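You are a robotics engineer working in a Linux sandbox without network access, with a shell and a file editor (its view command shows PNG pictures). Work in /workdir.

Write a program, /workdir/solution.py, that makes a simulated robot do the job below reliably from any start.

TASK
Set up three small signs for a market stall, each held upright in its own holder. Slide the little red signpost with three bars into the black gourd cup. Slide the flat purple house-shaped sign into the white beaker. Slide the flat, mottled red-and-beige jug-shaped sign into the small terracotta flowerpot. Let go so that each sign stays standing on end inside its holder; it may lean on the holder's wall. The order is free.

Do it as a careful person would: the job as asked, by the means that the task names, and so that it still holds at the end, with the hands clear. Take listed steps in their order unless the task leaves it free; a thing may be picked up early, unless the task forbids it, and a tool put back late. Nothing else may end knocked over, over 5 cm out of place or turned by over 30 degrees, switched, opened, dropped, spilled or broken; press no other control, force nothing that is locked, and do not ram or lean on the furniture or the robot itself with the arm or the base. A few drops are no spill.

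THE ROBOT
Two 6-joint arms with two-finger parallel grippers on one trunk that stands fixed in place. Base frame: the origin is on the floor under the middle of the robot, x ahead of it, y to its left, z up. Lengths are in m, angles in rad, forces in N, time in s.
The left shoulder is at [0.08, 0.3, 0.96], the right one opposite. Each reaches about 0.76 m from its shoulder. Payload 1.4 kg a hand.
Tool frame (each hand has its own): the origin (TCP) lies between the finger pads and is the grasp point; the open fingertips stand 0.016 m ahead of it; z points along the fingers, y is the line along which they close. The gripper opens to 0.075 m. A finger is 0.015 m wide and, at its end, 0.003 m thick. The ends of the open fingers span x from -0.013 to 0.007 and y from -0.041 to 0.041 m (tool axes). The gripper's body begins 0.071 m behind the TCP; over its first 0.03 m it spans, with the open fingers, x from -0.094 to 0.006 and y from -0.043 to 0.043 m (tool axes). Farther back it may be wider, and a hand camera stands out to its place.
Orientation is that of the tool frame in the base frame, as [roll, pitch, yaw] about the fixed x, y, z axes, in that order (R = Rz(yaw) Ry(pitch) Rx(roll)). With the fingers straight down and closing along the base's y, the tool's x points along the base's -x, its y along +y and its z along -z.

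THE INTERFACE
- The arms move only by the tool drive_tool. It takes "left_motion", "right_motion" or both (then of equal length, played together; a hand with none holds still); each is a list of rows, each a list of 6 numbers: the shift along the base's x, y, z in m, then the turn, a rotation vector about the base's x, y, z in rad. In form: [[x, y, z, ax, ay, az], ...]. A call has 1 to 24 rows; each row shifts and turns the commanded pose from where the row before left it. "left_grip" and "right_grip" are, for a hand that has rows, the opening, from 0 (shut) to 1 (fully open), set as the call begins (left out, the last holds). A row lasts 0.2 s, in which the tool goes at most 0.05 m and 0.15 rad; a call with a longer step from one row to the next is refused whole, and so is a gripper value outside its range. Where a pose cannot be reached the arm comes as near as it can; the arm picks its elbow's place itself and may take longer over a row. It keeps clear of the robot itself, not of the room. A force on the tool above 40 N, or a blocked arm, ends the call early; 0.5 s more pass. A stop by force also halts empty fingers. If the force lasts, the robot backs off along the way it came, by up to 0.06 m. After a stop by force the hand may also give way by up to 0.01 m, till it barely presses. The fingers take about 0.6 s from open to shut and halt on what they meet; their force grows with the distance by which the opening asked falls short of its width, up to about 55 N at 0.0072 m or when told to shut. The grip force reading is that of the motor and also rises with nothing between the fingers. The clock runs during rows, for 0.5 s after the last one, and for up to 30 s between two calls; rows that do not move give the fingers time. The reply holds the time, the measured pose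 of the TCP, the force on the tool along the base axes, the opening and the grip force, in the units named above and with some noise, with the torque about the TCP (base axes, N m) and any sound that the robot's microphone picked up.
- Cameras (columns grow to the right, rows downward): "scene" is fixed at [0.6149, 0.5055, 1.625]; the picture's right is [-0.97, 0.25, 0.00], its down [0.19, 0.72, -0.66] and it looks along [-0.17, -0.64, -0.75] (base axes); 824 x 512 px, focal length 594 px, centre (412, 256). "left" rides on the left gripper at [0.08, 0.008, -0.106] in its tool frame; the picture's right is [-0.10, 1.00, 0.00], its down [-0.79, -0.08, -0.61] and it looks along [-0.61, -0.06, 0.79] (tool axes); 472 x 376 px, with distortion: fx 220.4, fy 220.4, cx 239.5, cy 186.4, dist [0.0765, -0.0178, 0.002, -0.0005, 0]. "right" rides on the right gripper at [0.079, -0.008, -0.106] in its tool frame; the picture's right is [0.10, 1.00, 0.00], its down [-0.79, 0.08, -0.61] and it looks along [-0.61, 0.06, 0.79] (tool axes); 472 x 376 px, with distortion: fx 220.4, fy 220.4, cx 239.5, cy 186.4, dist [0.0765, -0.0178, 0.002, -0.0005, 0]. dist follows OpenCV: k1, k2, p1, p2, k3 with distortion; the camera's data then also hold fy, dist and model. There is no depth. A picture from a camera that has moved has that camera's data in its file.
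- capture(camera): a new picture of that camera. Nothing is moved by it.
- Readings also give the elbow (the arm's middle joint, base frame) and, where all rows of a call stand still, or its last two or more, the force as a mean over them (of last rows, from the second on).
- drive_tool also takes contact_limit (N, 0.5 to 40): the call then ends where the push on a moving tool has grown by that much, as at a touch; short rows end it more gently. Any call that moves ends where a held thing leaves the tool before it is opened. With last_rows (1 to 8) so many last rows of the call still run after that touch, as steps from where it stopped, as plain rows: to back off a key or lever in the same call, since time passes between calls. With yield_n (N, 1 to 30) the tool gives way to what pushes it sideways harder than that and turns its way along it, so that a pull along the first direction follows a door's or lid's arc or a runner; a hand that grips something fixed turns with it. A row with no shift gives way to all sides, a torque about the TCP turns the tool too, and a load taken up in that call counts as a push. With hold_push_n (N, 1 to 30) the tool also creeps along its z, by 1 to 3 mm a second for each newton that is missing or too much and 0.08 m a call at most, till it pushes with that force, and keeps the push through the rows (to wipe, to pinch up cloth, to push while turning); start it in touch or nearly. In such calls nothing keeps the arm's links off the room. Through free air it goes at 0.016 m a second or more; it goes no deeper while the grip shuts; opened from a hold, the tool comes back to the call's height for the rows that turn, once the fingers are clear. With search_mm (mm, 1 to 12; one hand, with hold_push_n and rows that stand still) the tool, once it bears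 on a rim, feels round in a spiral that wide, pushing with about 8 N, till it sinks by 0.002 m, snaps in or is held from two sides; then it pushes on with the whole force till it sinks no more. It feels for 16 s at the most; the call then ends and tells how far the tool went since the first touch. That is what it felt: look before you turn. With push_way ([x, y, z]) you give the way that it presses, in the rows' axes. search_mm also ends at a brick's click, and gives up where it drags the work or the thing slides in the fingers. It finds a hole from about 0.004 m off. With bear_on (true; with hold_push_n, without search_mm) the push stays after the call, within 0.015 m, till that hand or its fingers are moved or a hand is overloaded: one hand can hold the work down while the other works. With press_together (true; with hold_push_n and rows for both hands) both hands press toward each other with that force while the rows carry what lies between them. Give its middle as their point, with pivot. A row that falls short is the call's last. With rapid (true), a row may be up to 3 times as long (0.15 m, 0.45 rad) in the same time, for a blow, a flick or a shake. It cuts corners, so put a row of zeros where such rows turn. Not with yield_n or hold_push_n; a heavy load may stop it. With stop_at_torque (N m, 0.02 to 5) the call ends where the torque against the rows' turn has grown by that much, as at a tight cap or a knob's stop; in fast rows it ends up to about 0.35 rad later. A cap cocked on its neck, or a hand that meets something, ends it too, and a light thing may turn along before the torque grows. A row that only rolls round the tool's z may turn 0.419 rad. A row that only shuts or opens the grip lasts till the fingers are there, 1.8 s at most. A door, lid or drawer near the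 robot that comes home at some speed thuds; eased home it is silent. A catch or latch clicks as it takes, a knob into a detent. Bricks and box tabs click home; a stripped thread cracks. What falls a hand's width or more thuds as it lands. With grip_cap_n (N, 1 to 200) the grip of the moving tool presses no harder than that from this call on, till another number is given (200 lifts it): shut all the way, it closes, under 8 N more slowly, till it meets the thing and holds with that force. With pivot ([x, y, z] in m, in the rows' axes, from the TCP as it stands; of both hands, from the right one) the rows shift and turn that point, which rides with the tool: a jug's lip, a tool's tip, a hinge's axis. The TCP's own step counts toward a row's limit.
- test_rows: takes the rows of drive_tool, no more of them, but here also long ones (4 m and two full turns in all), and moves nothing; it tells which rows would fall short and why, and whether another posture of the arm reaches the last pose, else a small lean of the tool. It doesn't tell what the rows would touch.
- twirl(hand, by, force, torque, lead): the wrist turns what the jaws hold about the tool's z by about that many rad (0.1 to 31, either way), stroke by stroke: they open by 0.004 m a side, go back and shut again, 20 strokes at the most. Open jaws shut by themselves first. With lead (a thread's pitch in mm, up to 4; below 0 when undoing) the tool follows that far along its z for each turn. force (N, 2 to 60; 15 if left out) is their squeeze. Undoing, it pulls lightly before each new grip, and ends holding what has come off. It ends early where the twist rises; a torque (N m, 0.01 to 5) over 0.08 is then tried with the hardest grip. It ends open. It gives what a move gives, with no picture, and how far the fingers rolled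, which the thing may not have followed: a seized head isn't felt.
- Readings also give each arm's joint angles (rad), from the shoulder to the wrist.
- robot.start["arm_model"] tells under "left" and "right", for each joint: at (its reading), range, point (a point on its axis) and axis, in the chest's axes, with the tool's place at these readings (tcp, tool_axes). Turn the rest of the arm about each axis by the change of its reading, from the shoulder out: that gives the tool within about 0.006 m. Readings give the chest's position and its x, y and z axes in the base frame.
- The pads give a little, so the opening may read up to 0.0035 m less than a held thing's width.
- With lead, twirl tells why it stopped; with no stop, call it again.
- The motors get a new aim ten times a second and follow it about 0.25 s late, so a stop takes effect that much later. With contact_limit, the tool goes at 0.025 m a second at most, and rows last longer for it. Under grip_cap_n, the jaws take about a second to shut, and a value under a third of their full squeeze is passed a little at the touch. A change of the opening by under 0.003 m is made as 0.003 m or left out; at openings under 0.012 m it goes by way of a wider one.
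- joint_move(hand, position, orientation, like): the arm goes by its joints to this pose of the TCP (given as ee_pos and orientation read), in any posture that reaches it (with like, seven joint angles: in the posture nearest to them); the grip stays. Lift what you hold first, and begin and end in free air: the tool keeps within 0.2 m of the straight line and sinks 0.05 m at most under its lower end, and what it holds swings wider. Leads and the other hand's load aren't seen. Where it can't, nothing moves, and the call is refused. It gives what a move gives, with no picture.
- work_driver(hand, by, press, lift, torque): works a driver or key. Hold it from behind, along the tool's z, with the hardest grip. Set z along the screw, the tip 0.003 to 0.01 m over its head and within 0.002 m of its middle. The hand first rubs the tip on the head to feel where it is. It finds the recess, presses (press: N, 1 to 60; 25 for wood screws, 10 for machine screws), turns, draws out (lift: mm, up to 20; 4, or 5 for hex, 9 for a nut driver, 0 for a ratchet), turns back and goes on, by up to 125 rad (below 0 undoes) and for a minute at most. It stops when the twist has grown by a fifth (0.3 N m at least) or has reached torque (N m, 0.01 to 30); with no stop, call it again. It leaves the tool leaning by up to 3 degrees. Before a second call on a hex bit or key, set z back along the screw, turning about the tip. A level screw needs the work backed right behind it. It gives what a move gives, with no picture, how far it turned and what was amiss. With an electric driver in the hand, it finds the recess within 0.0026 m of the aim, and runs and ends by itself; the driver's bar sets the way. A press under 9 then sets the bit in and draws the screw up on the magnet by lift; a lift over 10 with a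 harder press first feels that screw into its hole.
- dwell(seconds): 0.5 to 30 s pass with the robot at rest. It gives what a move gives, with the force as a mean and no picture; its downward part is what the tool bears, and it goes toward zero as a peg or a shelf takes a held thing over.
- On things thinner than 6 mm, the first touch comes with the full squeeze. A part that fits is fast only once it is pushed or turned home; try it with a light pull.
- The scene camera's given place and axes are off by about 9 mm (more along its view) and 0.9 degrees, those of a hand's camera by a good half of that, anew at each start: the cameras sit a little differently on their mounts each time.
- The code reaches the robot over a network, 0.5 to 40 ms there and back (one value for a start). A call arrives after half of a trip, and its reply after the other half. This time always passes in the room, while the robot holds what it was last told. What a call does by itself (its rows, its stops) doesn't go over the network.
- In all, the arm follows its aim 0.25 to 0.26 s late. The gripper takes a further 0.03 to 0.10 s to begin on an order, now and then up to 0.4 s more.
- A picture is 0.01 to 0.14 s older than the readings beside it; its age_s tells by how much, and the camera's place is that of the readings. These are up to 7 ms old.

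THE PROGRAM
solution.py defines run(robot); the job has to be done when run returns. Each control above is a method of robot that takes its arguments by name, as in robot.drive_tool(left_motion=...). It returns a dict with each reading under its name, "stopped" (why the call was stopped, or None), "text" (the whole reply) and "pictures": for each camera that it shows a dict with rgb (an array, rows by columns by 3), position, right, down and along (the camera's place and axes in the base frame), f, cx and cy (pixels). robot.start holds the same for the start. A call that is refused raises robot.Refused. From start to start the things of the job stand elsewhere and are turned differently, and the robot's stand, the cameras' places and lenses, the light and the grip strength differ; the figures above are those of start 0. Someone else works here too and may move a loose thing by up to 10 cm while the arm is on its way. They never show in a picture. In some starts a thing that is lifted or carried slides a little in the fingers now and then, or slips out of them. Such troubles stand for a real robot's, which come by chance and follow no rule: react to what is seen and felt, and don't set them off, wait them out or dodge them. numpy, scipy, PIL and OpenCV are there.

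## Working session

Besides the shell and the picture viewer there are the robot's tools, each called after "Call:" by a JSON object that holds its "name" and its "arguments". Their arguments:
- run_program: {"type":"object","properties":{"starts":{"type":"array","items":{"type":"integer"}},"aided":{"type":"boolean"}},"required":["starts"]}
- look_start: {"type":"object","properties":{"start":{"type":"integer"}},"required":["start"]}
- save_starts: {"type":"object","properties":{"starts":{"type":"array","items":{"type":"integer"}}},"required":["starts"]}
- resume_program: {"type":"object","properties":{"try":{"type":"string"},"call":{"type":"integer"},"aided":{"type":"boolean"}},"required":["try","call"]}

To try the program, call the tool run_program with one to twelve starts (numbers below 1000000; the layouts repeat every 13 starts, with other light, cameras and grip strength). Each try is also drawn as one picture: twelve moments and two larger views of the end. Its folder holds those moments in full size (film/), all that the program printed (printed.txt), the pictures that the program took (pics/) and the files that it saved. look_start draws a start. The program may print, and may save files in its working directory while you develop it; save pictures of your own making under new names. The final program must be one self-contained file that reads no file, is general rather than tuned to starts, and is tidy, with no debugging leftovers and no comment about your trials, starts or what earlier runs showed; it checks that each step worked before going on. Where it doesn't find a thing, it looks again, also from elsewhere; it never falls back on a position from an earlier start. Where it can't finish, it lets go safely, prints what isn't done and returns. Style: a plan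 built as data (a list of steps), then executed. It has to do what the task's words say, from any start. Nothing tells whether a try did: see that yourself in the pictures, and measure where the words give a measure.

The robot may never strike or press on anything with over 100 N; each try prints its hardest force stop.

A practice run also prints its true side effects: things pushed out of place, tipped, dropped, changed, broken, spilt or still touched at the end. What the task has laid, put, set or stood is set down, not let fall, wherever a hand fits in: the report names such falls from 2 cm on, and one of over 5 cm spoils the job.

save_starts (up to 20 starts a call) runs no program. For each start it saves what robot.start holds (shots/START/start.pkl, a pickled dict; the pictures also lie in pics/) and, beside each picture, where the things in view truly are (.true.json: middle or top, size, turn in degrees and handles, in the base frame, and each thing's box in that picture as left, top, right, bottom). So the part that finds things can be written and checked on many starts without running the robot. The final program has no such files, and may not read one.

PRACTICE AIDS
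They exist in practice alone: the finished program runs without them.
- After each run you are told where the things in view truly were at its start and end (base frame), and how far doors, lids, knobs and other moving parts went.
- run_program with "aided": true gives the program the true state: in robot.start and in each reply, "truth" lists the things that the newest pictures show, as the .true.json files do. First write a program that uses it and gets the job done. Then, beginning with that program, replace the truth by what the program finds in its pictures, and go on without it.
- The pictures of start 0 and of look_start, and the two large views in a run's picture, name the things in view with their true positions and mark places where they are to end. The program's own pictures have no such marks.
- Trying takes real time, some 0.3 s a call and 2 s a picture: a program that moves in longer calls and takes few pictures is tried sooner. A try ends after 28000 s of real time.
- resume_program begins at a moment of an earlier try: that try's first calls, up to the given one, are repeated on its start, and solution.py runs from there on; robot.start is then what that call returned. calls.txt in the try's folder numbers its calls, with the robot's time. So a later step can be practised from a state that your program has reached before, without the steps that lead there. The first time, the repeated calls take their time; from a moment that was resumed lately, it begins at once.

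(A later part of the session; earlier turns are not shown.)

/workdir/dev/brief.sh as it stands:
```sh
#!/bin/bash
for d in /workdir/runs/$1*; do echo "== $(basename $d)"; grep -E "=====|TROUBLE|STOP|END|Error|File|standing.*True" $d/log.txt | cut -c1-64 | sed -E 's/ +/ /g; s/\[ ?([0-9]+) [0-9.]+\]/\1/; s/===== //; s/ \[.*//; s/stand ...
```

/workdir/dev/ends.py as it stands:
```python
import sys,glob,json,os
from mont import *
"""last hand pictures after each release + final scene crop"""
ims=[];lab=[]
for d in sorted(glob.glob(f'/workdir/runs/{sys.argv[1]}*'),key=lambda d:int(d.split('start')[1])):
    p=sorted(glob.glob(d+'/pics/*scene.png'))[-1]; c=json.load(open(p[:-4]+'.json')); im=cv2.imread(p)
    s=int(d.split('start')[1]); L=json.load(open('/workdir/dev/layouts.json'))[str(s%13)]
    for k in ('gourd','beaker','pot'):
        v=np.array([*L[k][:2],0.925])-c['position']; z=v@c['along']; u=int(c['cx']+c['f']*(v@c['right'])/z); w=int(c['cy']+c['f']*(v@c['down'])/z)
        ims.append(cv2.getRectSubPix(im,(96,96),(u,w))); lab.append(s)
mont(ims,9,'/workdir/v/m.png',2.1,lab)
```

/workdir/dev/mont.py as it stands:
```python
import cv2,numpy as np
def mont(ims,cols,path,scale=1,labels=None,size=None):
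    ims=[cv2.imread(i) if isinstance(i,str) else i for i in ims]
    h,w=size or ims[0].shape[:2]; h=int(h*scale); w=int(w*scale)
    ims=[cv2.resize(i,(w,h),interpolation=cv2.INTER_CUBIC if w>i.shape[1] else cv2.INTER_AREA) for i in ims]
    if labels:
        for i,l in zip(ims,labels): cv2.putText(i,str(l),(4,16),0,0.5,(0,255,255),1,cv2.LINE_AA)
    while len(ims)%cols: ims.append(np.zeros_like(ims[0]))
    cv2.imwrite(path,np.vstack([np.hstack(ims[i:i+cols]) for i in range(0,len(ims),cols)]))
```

Call:
{"name": "run_program", "arguments": {"starts": [104,112,117,125,132,139,145,151,157,161,167,172], "aided": false}}

```text
start 104: the program ran to its end; ended at 394 s after 260 calls; force stops 0; side effects: none; picture: runs/016_start104/film.png
truly, at the start (base frame, m): signpost magnet middle [0.54, -0.05, 0.863], turned 0.0 degrees; mate gourd top [0.635, -0.032, 0.864], turned 12.0 degrees; house magnet middle [0.54, -0.177, 0.863], turned 0.0 degrees; stained cup top [0.592, -0.29, 0.864], turned -12.0 degrees; jug magnet middle [0.54, 0.082, 0.863], turned 0.0 degrees; wine-stained beaker middle [0.592, -0.29, 0.9], turned -12.0 degrees; seedling pot middle [0.643, 0.146, 0.9], turned -99.0 degrees; walnut middle [0.753, -0.29, 0.879], turned 174.0 degrees; walnut middle [0.751, -0.24, 0.879], turned -65.0 degrees; wine cork middle [0.753, 0.241, 0.885], turned 79.0 degrees; mate gourd middle [0.635, -0.032, 0.904], turned 12.0 degrees; walnut middle [0.752, -0.19, 0.879], turned 122.0 degrees; wine cork middle [0.754, 0.189, 0.885], turned 68.0 degrees; walnut dish middle [0.778, -0.24, 0.869], turned -90.0 degrees; wine cork middle [0.754, 0.14, 0.885], turned -10.0 degrees; cap tin middle [0.778, 0.39, 0.868], turned -90.0 degrees
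truly, at the end (base frame, m): signpost magnet middle [0.633, -0.03, 0.909], turned 30.0 degrees; mate gourd top [0.635, -0.032, 0.864], turned 12.0 degrees; house magnet middle [0.593, -0.29, 0.906], turned -179.0 degrees; stained cup top [0.592, -0.29, 0.864], turned -12.0 degrees; jug magnet middle [0.642, 0.144, 0.925], turned 149.0 degrees; small pot top [0.644, 0.146, 0.865], turned -99.0 degrees; wine-stained beaker middle [0.592, -0.29, 0.9], turned -12.0 degrees; seedling pot middle [0.644, 0.146, 0.9], turned -99.0 degrees
Planning again: no room to reach the purple house sign this way.

start 112: the program ran to its end; ended at 496 s after 330 calls; force stops 0; side effects: none; picture: runs/016_start112/film.png
truly, at the start (base frame, m): signpost magnet middle [0.54, 0.0, 0.863], turned 0.0 degrees; mate gourd top [0.646, 0.022, 0.864], turned 13.0 degrees; house magnet middle [0.54, -0.127, 0.863], turned 0.0 degrees; jug magnet middle [0.54, 0.132, 0.863], turned 0.0 degrees; small pot top [0.63, 0.271, 0.865], turned -20.0 degrees; seedling pot middle [0.63, 0.271, 0.9], turned -20.0 degrees; wine-stained beaker middle [0.639, -0.138, 0.9], turned -106.0 degrees; walnut middle [0.753, -0.24, 0.879], turned 174.0 degrees; wine cork middle [0.753, 0.291, 0.885], turned 79.0 degrees; wine cork middle [0.754, 0.239, 0.885], turned 68.0 degrees; walnut middle [0.751, -0.19, 0.879], turned -65.0 degrees; mate gourd middle [0.646, 0.022, 0.904], turned 13.0 degrees; wine cork middle [0.754, 0.19, 0.885], turned -10.0 degrees; walnut middle [0.752, -0.14, 0.879], turned 122.0 degrees; cork tray middle [0.778, 0.24, 0.87], turned -90.0 degrees; walnut dish middle [0.778, -0.19, 0.869], turned -90.0 degrees
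truly, at the end (base frame, m): signpost magnet middle [0.648, 0.022, 0.909], turned -30.0 degrees; mate gourd top [0.646, 0.022, 0.864], turned 13.0 degrees; house magnet middle [0.641, -0.138, 0.907], turned 1.0 degrees; stained cup top [0.64, -0.138, 0.864], turned -106.0 degrees; jug magnet middle [0.632, 0.269, 0.926], turned 150.0 degrees; small pot top [0.633, 0.269, 0.865], turned -20.0 degrees; seedling pot middle [0.633, 0.269, 0.9], turned -20.0 degrees; wine-stained beaker middle [0.64, -0.138, 0.9], turned -106.0 degrees
Planning again: the jug sign has moved.
Planning again: the left hand is blocked.

start 117: the program ran to its end; ended at 388 s after 260 calls; force stops 0; side effects: none; picture: runs/016_start117/film.png
truly, at the start (base frame, m): signpost magnet middle [0.54, -0.05, 0.863], turned 0.0 degrees; mate gourd top [0.635, -0.032, 0.864], turned 12.0 degrees; house magnet middle [0.54, -0.177, 0.863], turned 0.0 degrees; jug magnet middle [0.54, 0.082, 0.863], turned 0.0 degrees; wine-stained beaker middle [0.592, -0.29, 0.9], turned -12.0 degrees; seedling pot middle [0.643, 0.146, 0.9], turned -99.0 degrees; walnut middle [0.753, -0.29, 0.879], turned 174.0 degrees; mate gourd middle [0.635, -0.032, 0.904], turned 12.0 degrees; crown cap middle [0.753, 0.341, 0.867], turned 113.0 degrees; walnut middle [0.751, -0.24, 0.879], turned -65.0 degrees; wine cork middle [0.753, 0.241, 0.885], turned 79.0 degrees; crown cap middle [0.755, 0.39, 0.867], turned 162.0 degrees; walnut middle [0.752, -0.19, 0.879], turned 122.0 degrees; wine cork middle [0.754, 0.189, 0.885], turned 68.0 degrees; crown cap middle [0.754, 0.438, 0.867], turned -125.0 degrees; walnut dish middle [0.778, -0.24, 0.869], turned -90.0 degrees
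truly, at the end (base frame, m): signpost magnet middle [0.638, -0.029, 0.909], turned -151.0 degrees; mate gourd top [0.637, -0.031, 0.864], turned 12.0 degrees; house magnet middle [0.591, -0.291, 0.906], turned 179.0 degrees; stained cup top [0.592, -0.29, 0.864], turned -12.0 degrees; jug magnet middle [0.642, 0.144, 0.925], turned 149.0 degrees; small pot top [0.644, 0.145, 0.865], turned -99.0 degrees; wine-stained beaker middle [0.592, -0.29, 0.9], turned -12.0 degrees; seedling pot middle [0.644, 0.145, 0.9], turned -99.0 degrees
truly, parts that move: citrus press ram slides from 0 (shut) to 75 (open) mm: -0 at the start, -0 to -0 on the way, -0 at the end
Planning again: cannot see the red signpost.

start 125: the program ran to its end; ended at 503 s after 320 calls; force stops 0; side effects: none; picture: runs/016_start125/film.png
truly, at the start (base frame, m): signpost magnet middle [0.54, 0.0, 0.863], turned 0.0 degrees; mate gourd top [0.646, 0.022, 0.864], turned 13.0 degrees; house magnet middle [0.54, -0.127, 0.863], turned 0.0 degrees; stained cup top [0.639, -0.138, 0.864], turned -106.0 degrees; jug magnet middle [0.54, 0.132, 0.863], turned 0.0 degrees; seedling pot middle [0.63, 0.271, 0.9], turned -20.0 degrees; wine-stained beaker middle [0.639, -0.138, 0.9], turned -106.0 degrees; wine cork middle [0.753, 0.291, 0.885], turned 79.0 degrees; wine cork middle [0.754, 0.239, 0.885], turned 68.0 degrees; walnut middle [0.751, -0.19, 0.879], turned -65.0 degrees; crown cap middle [0.753, 0.391, 0.867], turned 113.0 degrees; wine cork middle [0.754, 0.19, 0.885], turned -10.0 degrees; mate gourd middle [0.646, 0.022, 0.904], turned 13.0 degrees; crown cap middle [0.755, 0.44, 0.867], turned 162.0 degrees; walnut middle [0.752, -0.14, 0.879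], turned 122.0 degrees; cork tray middle [0.778, 0.24, 0.87], turned -90.0 degrees
truly, at the end (base frame, m): signpost magnet middle [0.646, 0.023, 0.909], turned -29.0 degrees; mate gourd top [0.646, 0.022, 0.864], turned 13.0 degrees; house magnet middle [0.641, -0.137, 0.907], turned 18.0 degrees; stained cup top [0.641, -0.137, 0.864], turned -105.0 degrees; jug magnet middle [0.631, 0.269, 0.926], turned 0.0 degrees; small pot top [0.632, 0.271, 0.865], turned -20.0 degrees; seedling pot middle [0.632, 0.271, 0.9], turned -20.0 degrees; wine-stained beaker middle [0.641, -0.137, 0.9], turned -105.0 degrees
Planning again: the red signpost has moved.
Planning again: no room for the left hand on the purple house sign.

start 132: the program ran to its end; ended at 402 s after 267 calls; force stops 0; side effects: none; picture: runs/016_start132/film.png
truly, at the start (base frame, m): signpost magnet middle [0.44, -0.1, 0.863], turned 0.0 degrees; mate gourd top [0.562, -0.062, 0.864], turned 85.0 degrees; house magnet middle [0.44, -0.227, 0.863], turned 0.0 degrees; stained cup top [0.546, -0.226, 0.864], turned -114.0 degrees; jug magnet middle [0.44, 0.032, 0.863], turned 0.0 degrees; small pot top [0.559, 0.097, 0.865], turned 83.0 degrees; wine-stained beaker middle [0.546, -0.226, 0.9], turned -114.0 degrees; walnut middle [0.651, -0.29, 0.879], turned -65.0 degrees; walnut middle [0.653, -0.34, 0.879], turned 174.0 degrees; walnut middle [0.652, -0.24, 0.879], turned 122.0 degrees; seedling pot middle [0.559, 0.097, 0.9], turned 83.0 degrees; walnut dish middle [0.678, -0.29, 0.869], turned -90.0 degrees; mate gourd middle [0.562, -0.062, 0.904], turned 85.0 degrees; wine cork middle [0.654, 0.139, 0.885], turned 68.0 degrees; walnut middle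 [0.704, -0.289, 0.879], turned 25.0 degrees; walnut middle [0.703, -0.341, 0.879], turned -47.0 degrees
truly, at the end (base frame, m): signpost magnet middle [0.56, -0.065, 0.909], turned -30.0 degrees; mate gourd top [0.562, -0.062, 0.864], turned 85.0 degrees; house magnet middle [0.547, -0.225, 0.907], turned 2.0 degrees; stained cup top [0.546, -0.226, 0.864], turned -114.0 degrees; jug magnet middle [0.558, 0.097, 0.925], turned 0.0 degrees; small pot top [0.559, 0.097, 0.865], turned 83.0 degrees; wine-stained beaker middle [0.546, -0.226, 0.9], turned -114.0 degrees; seedling pot middle [0.559, 0.097, 0.9], turned 83.0 degrees; walnut middle [0.653, -0.34, 0.879], turned 174.0 degrees; walnut middle [0.651, -0.29, 0.879], turned -65.0 degrees; walnut middle [0.652, -0.24, 0.879], turned 122.0 degrees; mate gourd middle [0.562, -0.062, 0.904], turned 85.0 degrees; crown cap middle [0.655, 0.34, 0.867], turned 162.0 degrees; crown cap middle [0.653, 0.291, 0.867], turned 113.0 degrees; open sauce bottle middle [0.658, 0.5, 0.985], turned -13.0 degrees; crown cap middle [0.654, 0.388, 0.867], turned -125.0 degrees
Planning again: the jug sign has moved.
Planning again: the right arm was stopped: stopped in row 4 (right hand): the held thing left the tool; the commanded pose is now the measured one.

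start 139: the program ran to its end; ended at 332 s after 224 calls; force stops 0; side effects: none; picture: runs/016_start139/film.png
truly, at the start (base frame, m): signpost magnet middle [0.39, 0.0, 0.863], turned 0.0 degrees; mate gourd top [0.492, -0.011, 0.864], turned 33.0 degrees; house magnet middle [0.39, -0.127, 0.863], turned 0.0 degrees; stained cup top [0.455, -0.264, 0.864], turned 143.0 degrees; jug magnet middle [0.39, 0.132, 0.863], turned 0.0 degrees; small pot top [0.5, 0.121, 0.865], turned 152.0 degrees; wine-stained beaker middle [0.455, -0.264, 0.9], turned 143.0 degrees; wine cork middle [0.603, 0.291, 0.885], turned 79.0 degrees; seedling pot middle [0.5, 0.121, 0.9], turned 152.0 degrees; wine cork middle [0.604, 0.239, 0.885], turned 68.0 degrees; wine cork middle [0.604, 0.19, 0.885], turned -10.0 degrees; cork tray middle [0.628, 0.24, 0.87], turned -90.0 degrees; wine cork middle [0.652, 0.289, 0.885], turned -55.0 degrees; wine cork middle [0.652, 0.241, 0.885], turned -177.0 degrees; cap tin middle [0.628, 0.44, 0.868], turned -90.0 degrees; wine cork middle [0.653, 0.19, 0.885], turned 47.0 degrees
truly, at the end (base frame, m): signpost magnet middle [0.493, -0.01, 0.909], turned -45.0 degrees; mate gourd top [0.492, -0.011, 0.864], turned 33.0 degrees; house magnet middle [0.455, -0.264, 0.906], turned -149.0 degrees; stained cup top [0.455, -0.264, 0.864], turned 143.0 degrees; jug magnet middle [0.499, 0.119, 0.926], turned -1.0 degrees; small pot top [0.499, 0.121, 0.865], turned 152.0 degrees; wine-stained beaker middle [0.455, -0.264, 0.9], turned 143.0 degrees; seedling pot middle [0.499, 0.121, 0.9], turned 152.0 degrees; wine cork middle [0.603, 0.291, 0.885], turned 79.0 degrees; walnut middle [0.603, -0.24, 0.879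], turned 174.0 degrees; wine cork middle [0.604, 0.239, 0.885], turned 68.0 degrees; walnut middle [0.601, -0.19, 0.879], turned -65.0 degrees; crown cap middle [0.605, 0.44, 0.867], turned 162.0 degrees; wine cork middle [0.604, 0.19, 0.885], turned -10.0 degrees; hard rusk middle [0.601, -0.48, 0.876], turned -90.0 degrees; crown cap middle [0.604, 0.488, 0.867], turned -125.0 degrees
Planning again: cannot see the jug sign in the terracotta flowerpot.

start 145: the program ran to its end; ended at 407 s after 269 calls; force stops 0; side effects: none; picture: runs/016_start145/film.png
truly, at the start (base frame, m): signpost magnet middle [0.44, -0.1, 0.863], turned 0.0 degrees; mate gourd top [0.562, -0.062, 0.864], turned 85.0 degrees; house magnet middle [0.44, -0.227, 0.863], turned 0.0 degrees; stained cup top [0.546, -0.226, 0.864], turned -114.0 degrees; jug magnet middle [0.44, 0.032, 0.863], turned 0.0 degrees; small pot top [0.559, 0.097, 0.865], turned 83.0 degrees; wine-stained beaker middle [0.546, -0.226, 0.9], turned -114.0 degrees; walnut middle [0.651, -0.29, 0.879], turned -65.0 degrees; walnut middle [0.653, -0.34, 0.879], turned 174.0 degrees; seedling pot middle [0.559, 0.097, 0.9], turned 83.0 degrees; walnut middle [0.652, -0.24, 0.879], turned 122.0 degrees; walnut dish middle [0.678, -0.29, 0.869], turned -90.0 degrees; mate gourd middle [0.562, -0.062, 0.904], turned 85.0 degrees; wine cork middle [0.654, 0.139, 0.885], turned 68.0 degrees; walnut middle [0.704, -0.289, 0.879], turned 25.0 degrees; walnut middle [0.703, -0.341, 0.879], turned -47.0 degrees
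truly, at the end (base frame, m): signpost magnet middle [0.562, -0.061, 0.909], turned -29.0 degrees; mate gourd top [0.562, -0.062, 0.864], turned 85.0 degrees; house magnet middle [0.546, -0.227, 0.906], turned 1.0 degrees; stained cup top [0.546, -0.226, 0.864], turned -114.0 degrees; jug magnet middle [0.559, 0.097, 0.925], turned 136.0 degrees; small pot top [0.56, 0.097, 0.865], turned 83.0 degrees; wine-stained beaker middle [0.546, -0.226, 0.9], turned -114.0 degrees; seedling pot middle [0.56, 0.097, 0.9], turned 83.0 degrees; walnut middle [0.653, -0.34, 0.879], turned 174.0 degrees; walnut middle [0.651, -0.29, 0.879], turned -65.0 degrees; walnut middle [0.652, -0.24, 0.879], turned 122.0 degrees; mate gourd middle [0.562, -0.062, 0.904], turned 85.0 degrees; crown cap middle [0.655, 0.34, 0.867], turned 162.0 degrees; open sauce bottle middle [0.658, 0.5, 0.985], turned -13.0 degrees; crown cap middle [0.654, 0.388, 0.867], turned -125.0 degrees; wine cork middle [0.653, 0.191, 0.885], turned 79.0 degrees
Planning again: the jug sign has moved.

start 151: the program ran to its end; ended at 452 s after 323 calls; force stops 0; side effects: none; picture: runs/016_start151/film.png
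truly, at the start (base frame, m): signpost magnet middle [0.54, 0.0, 0.863], turned 0.0 degrees; mate gourd top [0.646, 0.022, 0.864], turned 13.0 degrees; house magnet middle [0.54, -0.127, 0.863], turned 0.0 degrees; jug magnet middle [0.54, 0.132, 0.863], turned 0.0 degrees; small pot top [0.63, 0.271, 0.865], turned -20.0 degrees; seedling pot middle [0.63, 0.271, 0.9], turned -20.0 degrees; wine-stained beaker middle [0.639, -0.138, 0.9], turned -106.0 degrees; walnut middle [0.753, -0.24, 0.879], turned 174.0 degrees; wine cork middle [0.753, 0.291, 0.885], turned 79.0 degrees; wine cork middle [0.754, 0.239, 0.885], turned 68.0 degrees; walnut middle [0.751, -0.19, 0.879], turned -65.0 degrees; wine cork middle [0.754, 0.19, 0.885], turned -10.0 degrees; mate gourd middle [0.646, 0.022, 0.904], turned 13.0 degrees; walnut middle [0.752, -0.14, 0.879], turned 122.0 degrees; cork tray middle [0.778, 0.24, 0.87], turned -90.0 degrees; walnut dish middle [0.778, -0.19, 0.869], turned -90.0 degrees
truly, at the end (base frame, m): signpost magnet middle [0.634, 0.029, 0.909], turned 150.0 degrees; mate gourd top [0.633, 0.03, 0.864], turned 13.0 degrees; house magnet middle [0.64, -0.137, 0.906], turned 0.0 degrees; stained cup top [0.64, -0.137, 0.864], turned -106.0 degrees; jug magnet middle [0.63, 0.27, 0.926], turned -1.0 degrees; small pot top [0.63, 0.271, 0.865], turned -20.0 degrees; seedling pot middle [0.63, 0.271, 0.9], turned -20.0 degrees; wine-stained beaker middle [0.64, -0.137, 0.9], turned -106.0 degrees
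truly, parts that move: citrus press ram slides from 0 (shut) to 75 (open) mm: -0 at the start, -0 to -0 on the way, -0 at the end
Planning again: cannot see the jug sign in the terracotta flowerpot.
Planning again: the black gourd cup has moved.
Planning again: the black gourd cup has moved.

start 157: the program ran to its end; ended at 321 s after 220 calls; force stops 0; side effects: none; picture: runs/016_start157/film.png
truly, at the start (base frame, m): signpost magnet middle [0.44, -0.05, 0.863], turned 0.0 degrees; mate gourd top [0.533, -0.087, 0.864], turned -173.0 degrees; house magnet middle [0.44, -0.177, 0.863], turned 0.0 degrees; stained cup top [0.466, -0.29, 0.864], turned -81.0 degrees; jug magnet middle [0.44, 0.082, 0.863], turned 0.0 degrees; wine-stained beaker middle [0.466, -0.29, 0.9], turned -81.0 degrees; seedling pot middle [0.532, 0.247, 0.9], turned -136.0 degrees; mate gourd middle [0.533, -0.087, 0.904], turned -173.0 degrees; walnut middle [0.653, -0.29, 0.879], turned 174.0 degrees; walnut middle [0.651, -0.24, 0.879], turned -65.0 degrees; wine cork middle [0.653, 0.241, 0.885], turned 79.0 degrees; walnut middle [0.652, -0.19, 0.879], turned 122.0 degrees; wine cork middle [0.654, 0.189, 0.885], turned 68.0 degrees; walnut dish middle [0.678, -0.24, 0.869], turned -90.0 degrees; wine cork middle [0.654, 0.14, 0.885], turned -10.0 degrees; cork tray middle [0.678, 0.19, 0.87], turned -90.0 degrees
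truly, at the end (base frame, m): signpost magnet middle [0.534, -0.091, 0.909], turned 18.0 degrees; mate gourd top [0.533, -0.087, 0.864], turned -172.0 degrees; house magnet middle [0.466, -0.288, 0.906], turned 1.0 degrees; stained cup top [0.466, -0.29, 0.864], turned -81.0 degrees; jug magnet middle [0.533, 0.247, 0.927], turned -29.0 degrees; small pot top [0.533, 0.247, 0.865], turned -136.0 degrees; wine-stained beaker middle [0.466, -0.29, 0.9], turned -81.0 degrees; seedling pot middle [0.533, 0.247, 0.9], turned -136.0 degrees; mate gourd middle [0.533, -0.087, 0.904], turned -172.0 degrees; walnut middle [0.653, -0.29, 0.879], turned 174.0 degrees; walnut middle [0.651, -0.24, 0.879], turned -65.0 degrees; wine cork middle [0.653, 0.241, 0.885], turned 79.0 degrees; walnut middle [0.652, -0.19, 0.879], turned 122.0 degrees; wine cork middle [0.654, 0.189, 0.885], turned 68.0 degrees; walnut dish middle [0.678, -0.24, 0.869], turned -90.0 degrees; cap tin middle [0.678, 0.39, 0.868], turned -90.0 degrees

start 161: the program ran to its end; ended at 338 s after 235 calls; force stops 0; side effects: none; picture: runs/016_start161/film.png
truly, at the start (base frame, m): signpost magnet middle [0.44, -0.05, 0.863], turned 0.0 degrees; mate gourd top [0.558, -0.006, 0.864], turned 98.0 degrees; house magnet middle [0.44, -0.177, 0.863], turned 0.0 degrees; jug magnet middle [0.44, 0.082, 0.863], turned 0.0 degrees; wine-stained beaker middle [0.539, -0.21, 0.9], turned 0.0 degrees; seedling pot middle [0.508, 0.2, 0.9], turned 59.0 degrees; walnut middle [0.653, -0.29, 0.879], turned 174.0 degrees; walnut middle [0.651, -0.24, 0.879], turned -65.0 degrees; walnut middle [0.652, -0.19, 0.879], turned 122.0 degrees; walnut dish middle [0.678, -0.24, 0.869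], turned -90.0 degrees; mate gourd middle [0.558, -0.006, 0.904], turned 98.0 degrees; hard rusk middle [0.651, -0.53, 0.876], turned -90.0 degrees; enamel bowl middle [0.738, -0.405, 0.89], turned 112.0 degrees; orange half middle [0.674, -0.067, 0.88], turned -10.0 degrees; hard rusk middle [0.695, -0.529, 0.876], turned -90.0 degrees; hard rusk middle [0.651, -0.591, 0.876], turned -90.0 degrees
truly, at the end (base frame, m): signpost magnet middle [0.56, -0.006, 0.909], turned -45.0 degrees; mate gourd top [0.558, -0.006, 0.864], turned 98.0 degrees; house magnet middle [0.539, -0.209, 0.907], turned 0.0 degrees; stained cup top [0.539, -0.21, 0.864], turned 0.0 degrees; jug magnet middle [0.509, 0.199, 0.92], turned 14.0 degrees; small pot top [0.509, 0.2, 0.865], turned 59.0 degrees; seedling pot middle [0.509, 0.2, 0.9], turned 59.0 degrees; wine-stained beaker middle [0.539, -0.21, 0.9], turned 0.0 degrees; walnut middle [0.653, -0.29, 0.879], turned 174.0 degrees; wine cork middle [0.653, 0.241, 0.885], turned 79.0 degrees; walnut middle [0.651, -0.24, 0.879], turned -65.0 degrees; wine cork middle [0.654, 0.189, 0.885], turned 68.0 degrees; walnut middle [0.652, -0.19, 0.879], turned 122.0 degrees; cap tin middle [0.678, 0.39, 0.868], turned -90.0 degrees; open sauce bottle middle [0.658, 0.55, 0.985], turned -13.0 degrees; wine cork middle [0.654, 0.14, 0.885], turned -10.0 degrees
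Planning again: the right arm was stopped: stopped in row 5 (right hand): the held thing left the tool; the commanded pose is now the measured one.

start 167: the program ran to its end; ended at 268 s after 198 calls; force stops 0; side effects: none; picture: runs/016_start167/film.png
truly, at the start (base frame, m): signpost magnet middle [0.39, -0.05, 0.863], turned 0.0 degrees; mate gourd top [0.503, -0.068, 0.864], turned -78.0 degrees; house magnet middle [0.39, -0.177, 0.863], turned 0.0 degrees; jug magnet middle [0.39, 0.082, 0.863], turned 0.0 degrees; small pot top [0.493, 0.092, 0.865], turned -88.0 degrees; wine-stained beaker middle [0.499, -0.184, 0.9], turned 94.0 degrees; walnut middle [0.603, -0.29, 0.879], turned 174.0 degrees; walnut middle [0.601, -0.24, 0.879], turned -65.0 degrees; seedling pot middle [0.493, 0.092, 0.9], turned -88.0 degrees; walnut middle [0.602, -0.19, 0.879], turned 122.0 degrees; walnut dish middle [0.628, -0.24, 0.869], turned -90.0 degrees; cap tin middle [0.628, 0.39, 0.868], turned -90.0 degrees; mate gourd middle [0.503, -0.068, 0.904], turned -78.0 degrees; cork tray middle [0.628, 0.19, 0.87], turned -90.0 degrees; walnut middle [0.653, -0.291, 0.879], turned -47.0 degrees; wine cork middle [0.604, 0.14, 0.885], turned -10.0 degrees
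truly, at the end (base frame, m): signpost magnet middle [0.505, -0.068, 0.909], turned -46.0 degrees; mate gourd top [0.503, -0.068, 0.864], turned -78.0 degrees; house magnet middle [0.498, -0.184, 0.907], turned -47.0 degrees; stained cup top [0.499, -0.184, 0.864], turned 94.0 degrees; jug magnet middle [0.493, 0.092, 0.92], turned 2.0 degrees; small pot top [0.493, 0.092, 0.865], turned -88.0 degrees; wine-stained beaker middle [0.499, -0.184, 0.9], turned 94.0 degrees; seedling pot middle [0.493, 0.092, 0.9], turned -88.0 degrees; walnut middle [0.603, -0.29, 0.879], turned 174.0 degrees; wine cork middle [0.603, 0.241, 0.885], turned 79.0 degrees; walnut middle [0.601, -0.24, 0.879], turned -65.0 degrees; crown cap middle [0.605, 0.39, 0.867], turned 162.0 degrees; mate gourd middle [0.503, -0.068, 0.904], turned -78.0 degrees; crown cap middle [0.604, 0.438, 0.867], turned -125.0 degrees; walnut middle [0.602, -0.19, 0.879], turned 122.0 degrees; cap tin middle [0.628, 0.39, 0.868], turned -90.0 degrees

start 172: the program ran to its end; ended at 351 s after 244 calls; force stops 0; side effects: none; picture: runs/016_start172/film.png
truly, at the start (base frame, m): signpost magnet middle [0.49, 0.0, 0.863], turned 0.0 degrees; house magnet middle [0.49, -0.127, 0.863], turned 0.0 degrees; stained cup top [0.59, -0.105, 0.864], turned -22.0 degrees; jug magnet middle [0.49, 0.132, 0.863], turned 0.0 degrees; small pot top [0.516, 0.255, 0.865], turned 162.0 degrees; seedling pot middle [0.516, 0.255, 0.9], turned 162.0 degrees; wine-stained beaker middle [0.59, -0.105, 0.9], turned -22.0 degrees; walnut middle [0.703, -0.24, 0.879], turned 174.0 degrees; walnut middle [0.701, -0.19, 0.879], turned -65.0 degrees; walnut middle [0.702, -0.14, 0.879],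 turned 122.0 degrees; mate gourd middle [0.615, 0.135, 0.904], turned 83.0 degrees; walnut dish middle [0.728, -0.19, 0.869], turned -90.0 degrees; hard rusk middle [0.701, -0.48, 0.876], turned -90.0 degrees; walnut middle [0.753, -0.241, 0.879], turned -47.0 degrees; walnut middle [0.754, -0.189, 0.879], turned 25.0 degrees; hard rusk middle [0.701, -0.541, 0.876], turned -90.0 degrees
truly, at the end (base frame, m): signpost magnet middle [0.616, 0.134, 0.909], turned 0.0 degrees; mate gourd top [0.615, 0.135, 0.864], turned 83.0 degrees; house magnet middle [0.591, -0.106, 0.906], turned 15.0 degrees; stained cup top [0.59, -0.105, 0.864], turned -22.0 degrees; jug magnet middle [0.517, 0.253, 0.926], turned -31.0 degrees; small pot top [0.519, 0.254, 0.865], turned 162.0 degrees; seedling pot middle [0.519, 0.254, 0.9], turned 162.0 degrees; wine-stained beaker middle [0.59, -0.105, 0.9], turned -22.0 degrees; mate gourd middle [0.615, 0.135, 0.904], turned 83.0 degrees; wine cork middle [0.703, 0.291, 0.885], turned 79.0 degrees; walnut middle [0.703, -0.24, 0.879], turned 174.0 degrees; wine cork middle [0.704, 0.239, 0.885], turned 68.0 degrees
```

```bash
cd /workdir; dev/brief.sh 016; python3 dev/ends.py 016
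```

```text
== 016_start104
13 pick house right;17 !! no room to reach the purple house sign this ;19 pick house right;33 pass house left;50 pass house right;68 insert house right yaw180;96 OK;96 pick jug left;111 pass jug right;124 pass jug left;142 insert jug left yaw150;170 OK;170 pick post right;186 pass post left;208 pass post right;225 insert post right yaw30;256 OK;260 END 936 s real;
== 016_start112
7 !! the black gourd cup has moved;13 pick jug left;17 !! the jug sign has moved;19 pick post left;33 !! the left hand is blocked;38 pick post left;55 pass post right;73 pass post left;90 insert post left yaw330;122 OK;122 pick house right;138 pass house left;159 pass house right;176 insert house right yaw0;204 OK;208 drag jug left dir[ 6.4 -0.7 -7.7] cam-0.6 way[;225 drag jug left dir[ 5. -2.8 -8.2] cam-0.6 way[;243 pick jug left;261 pass jug right;278 pass jug left;295 insert jug left yaw150;325 OK;330 END 1077 s real;
== 016_start117
13 pick house right;27 pass house left;50 pass house right;67 insert house right yaw180;97 OK;97 pick jug left;113 pass jug right;129 pass jug left;148 insert jug left yaw150;175 OK;175 pick post right;184 !! cannot see the red signpost;190 !! the red signpost has moved;190 pick post left;206 pass post right;226 insert post right yaw210;256 OK;260 END 935 s real;
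== 016_start125
13 pick jug left;32 pass jug right;49 pass jug left;67 insert jug left yaw0;100 OK;100 pick post left;107 !! the red signpost has moved;110 pick house right;128 pass house left;135 !! no room for the left hand on the purple hous;140 pass house left;158 pass house right;178 insert house right yaw15;205 OK;209 drag post left dir[ 6.4 -0.3 -7.7] cam-0.6 way;228 pick post left;245 pass post right;265 pass post left;286 insert post left yaw330;316 OK;320 END 1108 s real;
== 016_start132
7 !! the red signpost has moved;13 pick jug right;17 !! the jug sign has moved;19 pick post right;33 STOP clock: 72.3;33 !! the right arm was stopped: stopped in row 4 ;37 pick post right;52 pass post left;67 insert post left yaw330;100 OK;100 pick house right;115 pass house left;134 pass house right;154 insert house right yaw0;181 OK;185 drag jug left dir[ 7.1 0.4 -7.1] cam-0.7 way[;206 pick jug right;221 pass jug left;238 insert jug left yaw0;263 OK;267 END 915 s real;
== 016_start139
7 !! the black gourd cup has moved;13 pick jug right;30 pass jug left;51 insert jug left yaw0;83 !! cannot see the jug sign in the terracotta fl;91 OK;96 pick post right;111 pass post left;128 insert post left yaw315;157 OK;157 pick house left;173 pass house right;192 insert house right yaw210;219 OK;224 END 774 s real;
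== 016_start145
13 pick jug right;17 !! the jug sign has moved;19 pick post right;35 pass post left;57 insert post left yaw330;84 OK;84 pick house right;99 pass house left;116 pass house right;137 insert house right yaw0;164 OK;168 drag jug left dir[-0.3 -4.2 -9.1] cam-0.4 way[;185 pick jug left;201 pass jug right;218 pass jug left;238 insert jug left yaw135;265 OK;269 END 988 s real;
== 016_start151
7 !! the black gourd cup has moved;13 pick jug left;31 pass jug right;53 pass jug left;69 insert jug left yaw0;98 !! cannot see the jug sign in the terracotta fl;103 OK;103 pick post left;121 pass post right;141 pass post left;160 insert post left yaw150;187 !! the black gourd cup has moved;191 insert post left yaw150;210 !! the black gourd cup has moved;214 insert post left yaw150;240 OK;240 pick house right;255 pass house left;271 pass house right;292 insert house right yaw0;319 OK;323 END 1018 s real;
== 016_start157
13 pick jug right;26 pass jug left;41 insert jug left yaw330;72 OK;72 pick post left;89 pass post right;109 insert post right yaw15;137 OK;137 pick house right;154 pass house left;170 pass house right;187 insert house right yaw0;215 OK;220 END 784 s real;
== 016_start161
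13 pick jug right;31 STOP clock: 57.5;31 !! the right arm was stopped: stopped in row 5 ;35 pick jug right;50 pass jug left;66 insert jug left yaw15;91 OK;91 pick post right;108 pass post left;125 insert post left yaw315;153 OK;153 pick house right;169 pass house left;186 pass house right;205 insert house right yaw0;231 OK;235 END 844 s real;
== 016_start167
13 pick post right;28 pass post left;46 insert post left yaw315;73 OK;73 pick jug right;88 pass jug left;101 insert jug left yaw0;130 OK;130 pick house right;145 pass house left;161 insert house left yaw315;193 OK;198 END 671 s real;
== 016_start172
13 pick post right;30 pass post left;48 insert post left yaw0;76 OK;76 pick jug left;91 pass jug right;109 pass jug left;132 insert jug left yaw330;161 OK;161 pick house right;175 pass house left;190 pass house right;210 insert house right yaw15;240 OK;244 END 869 s real;
```

View /workdir/v/m.png

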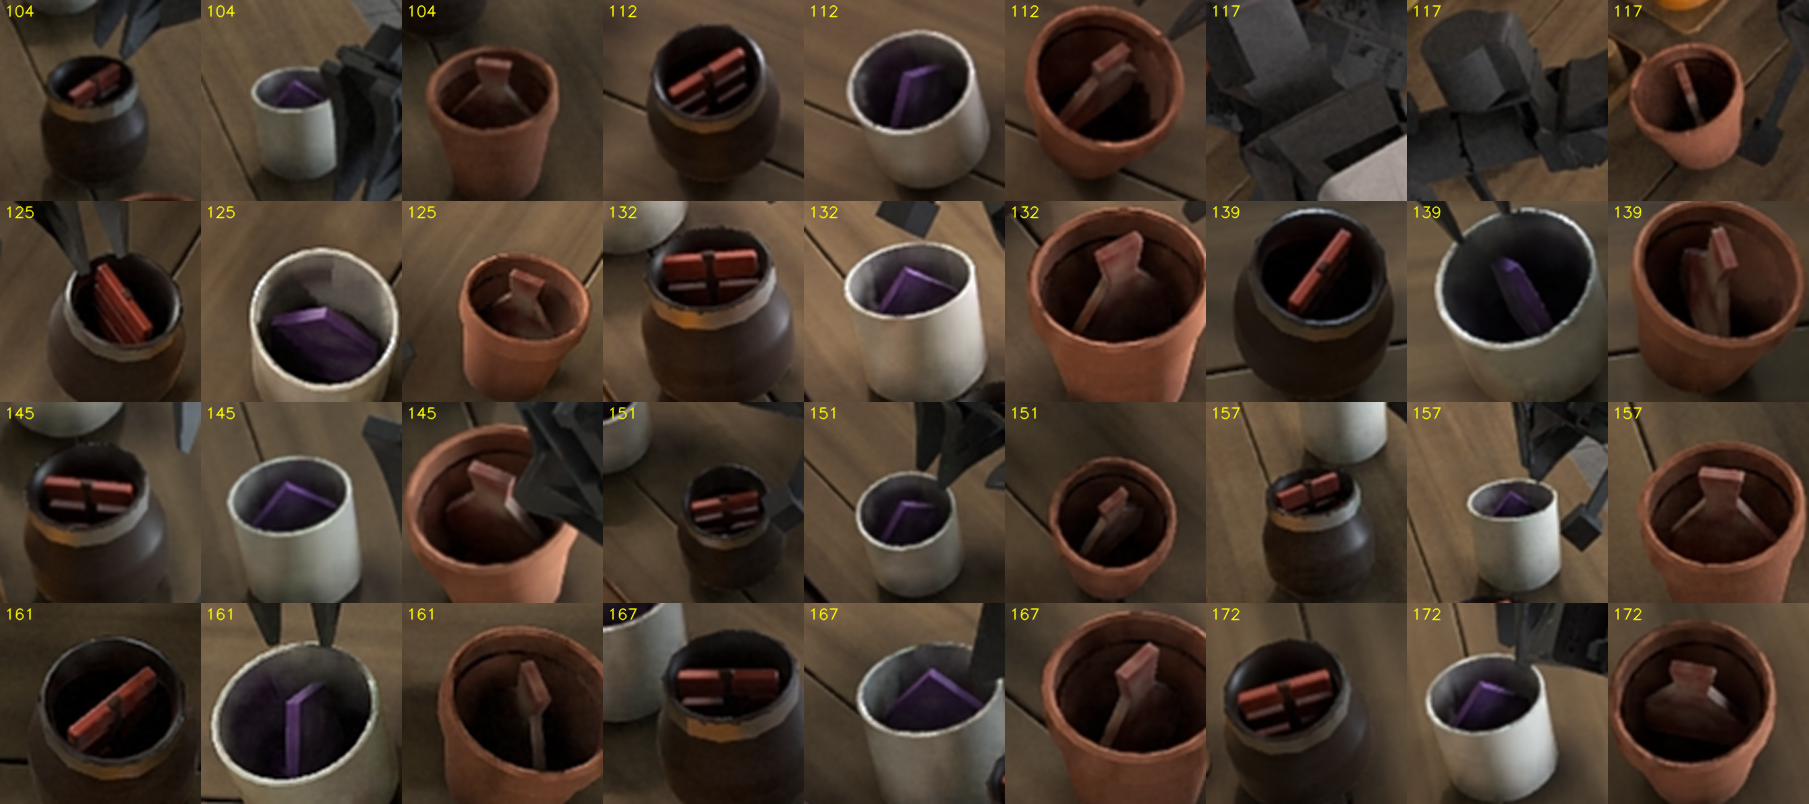

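```bash
cd /workdir; sed -n '/\[160.*=====/,/\[240/p' runs/016_start151/log.txt | grep -v "PLAN\|path" | sed -E 's/ \| [lrs]:(pot|beaker|house)[^|]*//g' | cut -c1-190
```

```text
[160 241.0] ===== insert post left yaw150
[162 246.9] look s:post 12.0/0.8 e0.99 p0.96 v14| s:gourd 27.1/1.2 e0.95 p0.86| s:house 20.3/0.2 e1.00 p0.93
[168 259.2] look r:post 9.0/1.5 e0.89 p0.94 v10 | r:gourd 8.7/0.7 e0.94 p0.87 | l:post 3.2/1.4 e0.72 p0.66 v4 | l:gourd 3.2/0.5 e0.98 p1.00| l:post 3.1/1.5 e0.72 p0.67 v4 | l:post 3.1/1.5 e0
[169 262.0] glide l [-0.4  1.3  2.6] [-0.3 -0.6  0.2] F [-8.8, 4.7, -3.7]
[170 262.9] glide l [-1.2  0.3  5.6] [-0.1 -0.8  0.1] F [7.5, -1.8, 2.0]
[171 263.9] glide l [0.1 0.7 2. ] [-0.2 -0.2 -0. ] F [4.7, -1.8, 0.5]
[173 263.9] look r:post 6.3/0.9 e0.94 p0.92 v11 | r:gourd 6.0/0.7 e0.94 p0.88 | l:post 1.6/1.2 e0.72 p0.65 v6 | l:gourd 1.1/1.2 e0.88 p1.00
[174 265.8] glide l [ 0.4  0.2 -3.4] [-0.1  0.1 -0.1] F [7.4, -1.8, 1.0]
[176 265.8] look r:post 2.2/0.5 e0.93 p0.95 v9 | r:gourd 5.1/0.8 e0.95 p0.87 | l:post 2.9/1.1 e0.78 p0.61 v1 | l:gourd 2.2/1.0 e0.82 p0.80
[177 267.6] glide l [ 0.7 -0.3  1.1] [0.1 0.2 0.1] F [5.2, -2.2, 1.0]
[178 268.7] glide l [-1.7  1.2 -3.8] [0.6 0.8 0.1] F [-1.1, 0.5, 1.7]
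[179 269.6] glide l [ 0.1 -0.4  5.9] [-0.4 -0.4  0. ] F [-3.9, 1.4, 0.2]
[180 270.5] glide l [-1.4 -1.   3.4] [ 0.1 -0.2 -0.3] F [-1.0, 0.1, -2.6]
[181 271.4] glide l [ 0.1  0.6 -5.3] [0.1 0.8 0. ] F [6.2, -2.7, 0.3]
[183 271.4] look r:post 1.3/0.7 e0.93 p0.94 v0 | r:gourd 4.3/0.5 e0.95 p0.85 | l:post 1.2/0.5 e0.91 p0.70 v0 | l:gourd 1.6/0.5 e0.91 p0.68
[184 273.2] glide l [-0.3 -0.4 -4.5] [0.3 0.5 0.1] F [-5.9, 2.8, -1.0]
[185 274.3] glide l [ 0.3 -0.6  2.6] [-0.  -0.2  0.1] F [-0.4, -0.4, 2.5]
[187 274.3] search left gourd True [ 776.  -121.8]
[187 274.3] TROUBLE the black gourd cup has moved
[187 274.3] look r:gourd 1.5/0.5 e0.93 p0.86 | l:gourd 2.8/0.7 e0.64 p0.74| l:gourd 1.9/0.5 e0.66 p0.75 | l:gourd 1.9/0.5 e0.66 p0.75
[188 277.9] pinch left 6.0 52.6 F [0.2, 0.4, 1.5]
[189 280.0] glide l [ 1.   2.2 -0.4] [ 0.2 -0.1  0.2] F [-8.6, 3.0, -2.9]
[191 283.6] search scene gourd False False
[191 283.6] look s:post 15.6/1.5 e0.96 p0.87 v12| s:gourd 1.2/0.7 e0.53 p0.75!| s:house 18.8/1.4 e0.89 p0.80 | s:gourd 1.2/0.7 e0.51 p0.75! | s:gourd 1.2/0.7 e0.51 p0.75! | s:gourd 1.2/0.7 e
[191 283.6] search scene gourd True [641.4  24.2]
[191 283.6] ===== insert post left yaw150
[192 283.6] look s:gourd 1.2/0.7 e0.51 p0.75!| s:pot 1.7/0.7 e0.89 p0.95| s:post 13.5/0.8 e0.96 p0.80 v12| s:gourd 21.5/1.5 e0.97 p0.89| s:house 19.4/1.4 e0.94 p0.80
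[196 291.4] look r:post 5.0/1.3 e0.96 p0.93 v13 | r:gourd 6.4/0.6 e0.91 p0.89| l:post 2.9/2.3 e0.81 p0.71 v6 | l:gourd 3.3/0.3 e1.00 p1.00
[197 293.2] glide l [ 1.9  1.8 -4.6] [0.2 0.6 0. ] F [-9.9, 4.6, -2.9]
[198 294.1] glide l [ 0.4 -0.4  0.5] [-0.  -0.3  0. ] F [-2.4, 0.8, -0.8]
[200 294.1] look r:post 2.1/0.7 e0.92 p0.95 v12 | r:gourd 6.0/0.7 e0.92 p0.87| l:post 0.9/0.2 e0.84 p0.69 v4 | l:gourd 1.0/0.5 e0.96 p1.00
[201 296.1] glide l [ 0.5 -1.   4.3] [-0.5 -0.8  0.2] F [7.1, -4.0, 2.1]
[203 296.1] look r:post 2.3/0.8 e0.94 p0.95 v7 | r:gourd 5.4/0.9 e0.90 p0.86| l:post 3.2/0.5 e0.71 p0.64 v0 | l:gourd 2.0/0.9 e0.84 p0.73
[204 297.9] glide l [-0.2  0.1 -1.8] [0.1 0.5 0.2] F [6.2, -2.4, 0.5]
[205 299.1] glide l [-0.8  0.1 -1.4] [0.3 0.8 0.1] F [-2.5, 0.5, 1.4]
[207 299.1] look r:post 1.2/0.6 e0.89 p0.95 v-0 | r:gourd 4.5/0.9 e0.92 p0.83| l:post 2.9/1.1 e0.68 p0.67 v0 | l:gourd 0.8/0.5 e0.92 p0.69
[208 301.1] glide l [ 0.9 -0.7  4.6] [-0.3 -0.6 -0. ] F [-0.5, 0.6, 1.5]
[210 301.1] search left gourd True [ 758.9 -109.4]
[210 301.1] TROUBLE the black gourd cup has moved
[210 301.1] look r:gourd 3.7/0.7 e0.90 p0.85 | l:gourd 1.3/0.2 e0.64 p0.73| l:gourd 0.9/0.3 e0.64 p0.73 | l:gourd 0.9/0.3 e0.64 p0.73
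[211 303.9] pinch left 6.0 53.3 F [1.3, 0.7, 1.8]
[212 306.0] glide l [1.6 1.5 4.4] [-0.  -0.1  0.1] F [-7.7, 3.8, -2.8]
[214 309.6] search scene gourd False False
[214 309.6] look s:post 22.2/0.5 e0.97 p0.88 v12| s:gourd 44.4/1.4 e0.49 p0.76!| s:house 14.7/0.1 e0.98 p0.88 | s:gourd 44.2/1.3 e0.45 p0.77! | s:gourd 44.2/1.3 e0.45 p0.77! | s:gourd 44.2/1
[214 309.6] search scene gourd True [638.8  25. ]
[214 309.6] ===== insert post left yaw150
[215 309.6] look s:gourd 44.2/1.3 e0.45 p0.77!| s:pot 1.7/0.9 e0.91 p0.95| s:post 21.4/0.9 e0.95 p0.83 v9| s:gourd 23.1/2.0 e0.93 p0.91| s:house 15.5/0.3 e0.98 p0.88
[218 316.1] look r:post 6.0/0.7 e0.95 p0.94 v13 | r:gourd 5.7/0.7 e0.87 p0.88| l:post 1.7/1.1 e0.78 p0.71 v5 | l:gourd 2.1/0.2 e1.00 p1.00
[219 318.0] glide l [-1.4 -0.3  0. ] [ 0.   0.1 -0.3] F [-5.4, 2.5, -1.9]
[220 318.9] glide l [-1.5  0.1 -1.4] [0.2 0.3 0.2] F [5.4, -2.8, 0.2]
[222 318.9] look r:post 1.5/1.1 e0.89 p0.94 v10 | r:gourd 6.2/0.7 e0.88 p0.88| l:post 1.3/0.2 e0.79 p0.70 v4 | l:gourd 2.1/0.5 e0.98 p1.00
[223 320.9] glide l [-0.2  0.9 -2.4] [0.2 0.2 0.3] F [2.6, -1.1, -1.0]
[225 320.9] look r:post 2.8/0.5 e0.94 p0.95 v8 | r:gourd 5.3/0.8 e0.93 p0.86| l:post 2.0/0.1 e0.83 p0.62 v2 | l:gourd 1.7/1.0 e0.83 p0.75
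[226 323.0] glide l [-0.6 -0.8 -1.8] [ 0.1  0.3 -0.4] F [0.2, 0.5, 2.6]
[228 323.0] look r:post 1.8/1.1 e0.93 p0.95 v0 | r:gourd 4.0/0.9 e0.92 p0.84| l:post 2.0/0.8 e0.82 p0.67 v0 | l:gourd 1.2/0.5 e0.91 p0.67
[229 325.0] glide l [-1.  -0.5  5.3] [-0.5 -0.8 -0.3] F [-0.1, 0.6, 0.5]
[230 325.9] glide l [ 1.8 -0.5 11.1] [-0.2 -0.7  0.1] F [2.6, -1.7, -1.4]
[231 326.8] glide l [ 0.5 -2.1  0.7] [ 0.   0.1 -0.1] F [-2.2, -0.6, -1.6]
[232 327.7] glide l [-0.6  1.6 -4. ] [0.2 0.4 0.1] F [-6.3, 2.7, 0.4]
[234 327.7] search left gourd False False
[234 327.7] look r:gourd 4.2/0.7 e0.90 p0.82 | l:post 0.4/1.3 e0.66 p0.46 v0 | l:gourd 2.0/0.3 e0.61 p0.75| l:gourd 1.9/0.3 e0.63 p0.74 | l:gourd 1.9/0.3 e0.63 p0.74 | l:gourd 1.9/0.3 e0.63 
[235 330.7] glide l [ 0.2  0.5 -1.8] [ 0.1  0.3 -0.1] F [-2.0, 0.8, 1.3]
[237 333.1] glide l [-2.8  1.8 -5.6] [0.5 1.  0.1] F [3.9, -2.4, -0.3]
[240 333.1] look r:gourd 2.9/0.4 e0.93 p0.86 | l:gourd 3.6/2.2 e0.90 p0.74| s:pot 2.5/1.0 e0.92 p0.95 | s:gourd 25.9/0.4 e0.96 p0.92| s:house 17.7/0.1 e1.00 p0.94
```

```bash
cd /workdir; ls src; wc -l src/*; cat build.sh; grep -n "refind" -r src
```

```text
1_shapes.py
2_arm.py
3_vision.py
4_plan.py
5_rig.py
6_job.py
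  302 src/1_shapes.py
  131 src/2_arm.py
  487 src/3_vision.py
  457 src/4_plan.py
  125 src/5_rig.py
  307 src/6_job.py
 1809 total
#!/bin/bash
cd /workdir; cat src/[0-9]_*.py > solution.py; [ "$1" = dev ] && cat dev/hooks.py >> solution.py; python3 -m py_compile solution.py && wc -l solution.py
src/5_rig.py:118:            if (world.track(name, view, thing, SURE) or world.refind(name, view, thing)
src/3_vision.py:466:    def refind(self, name, view, thing):
```

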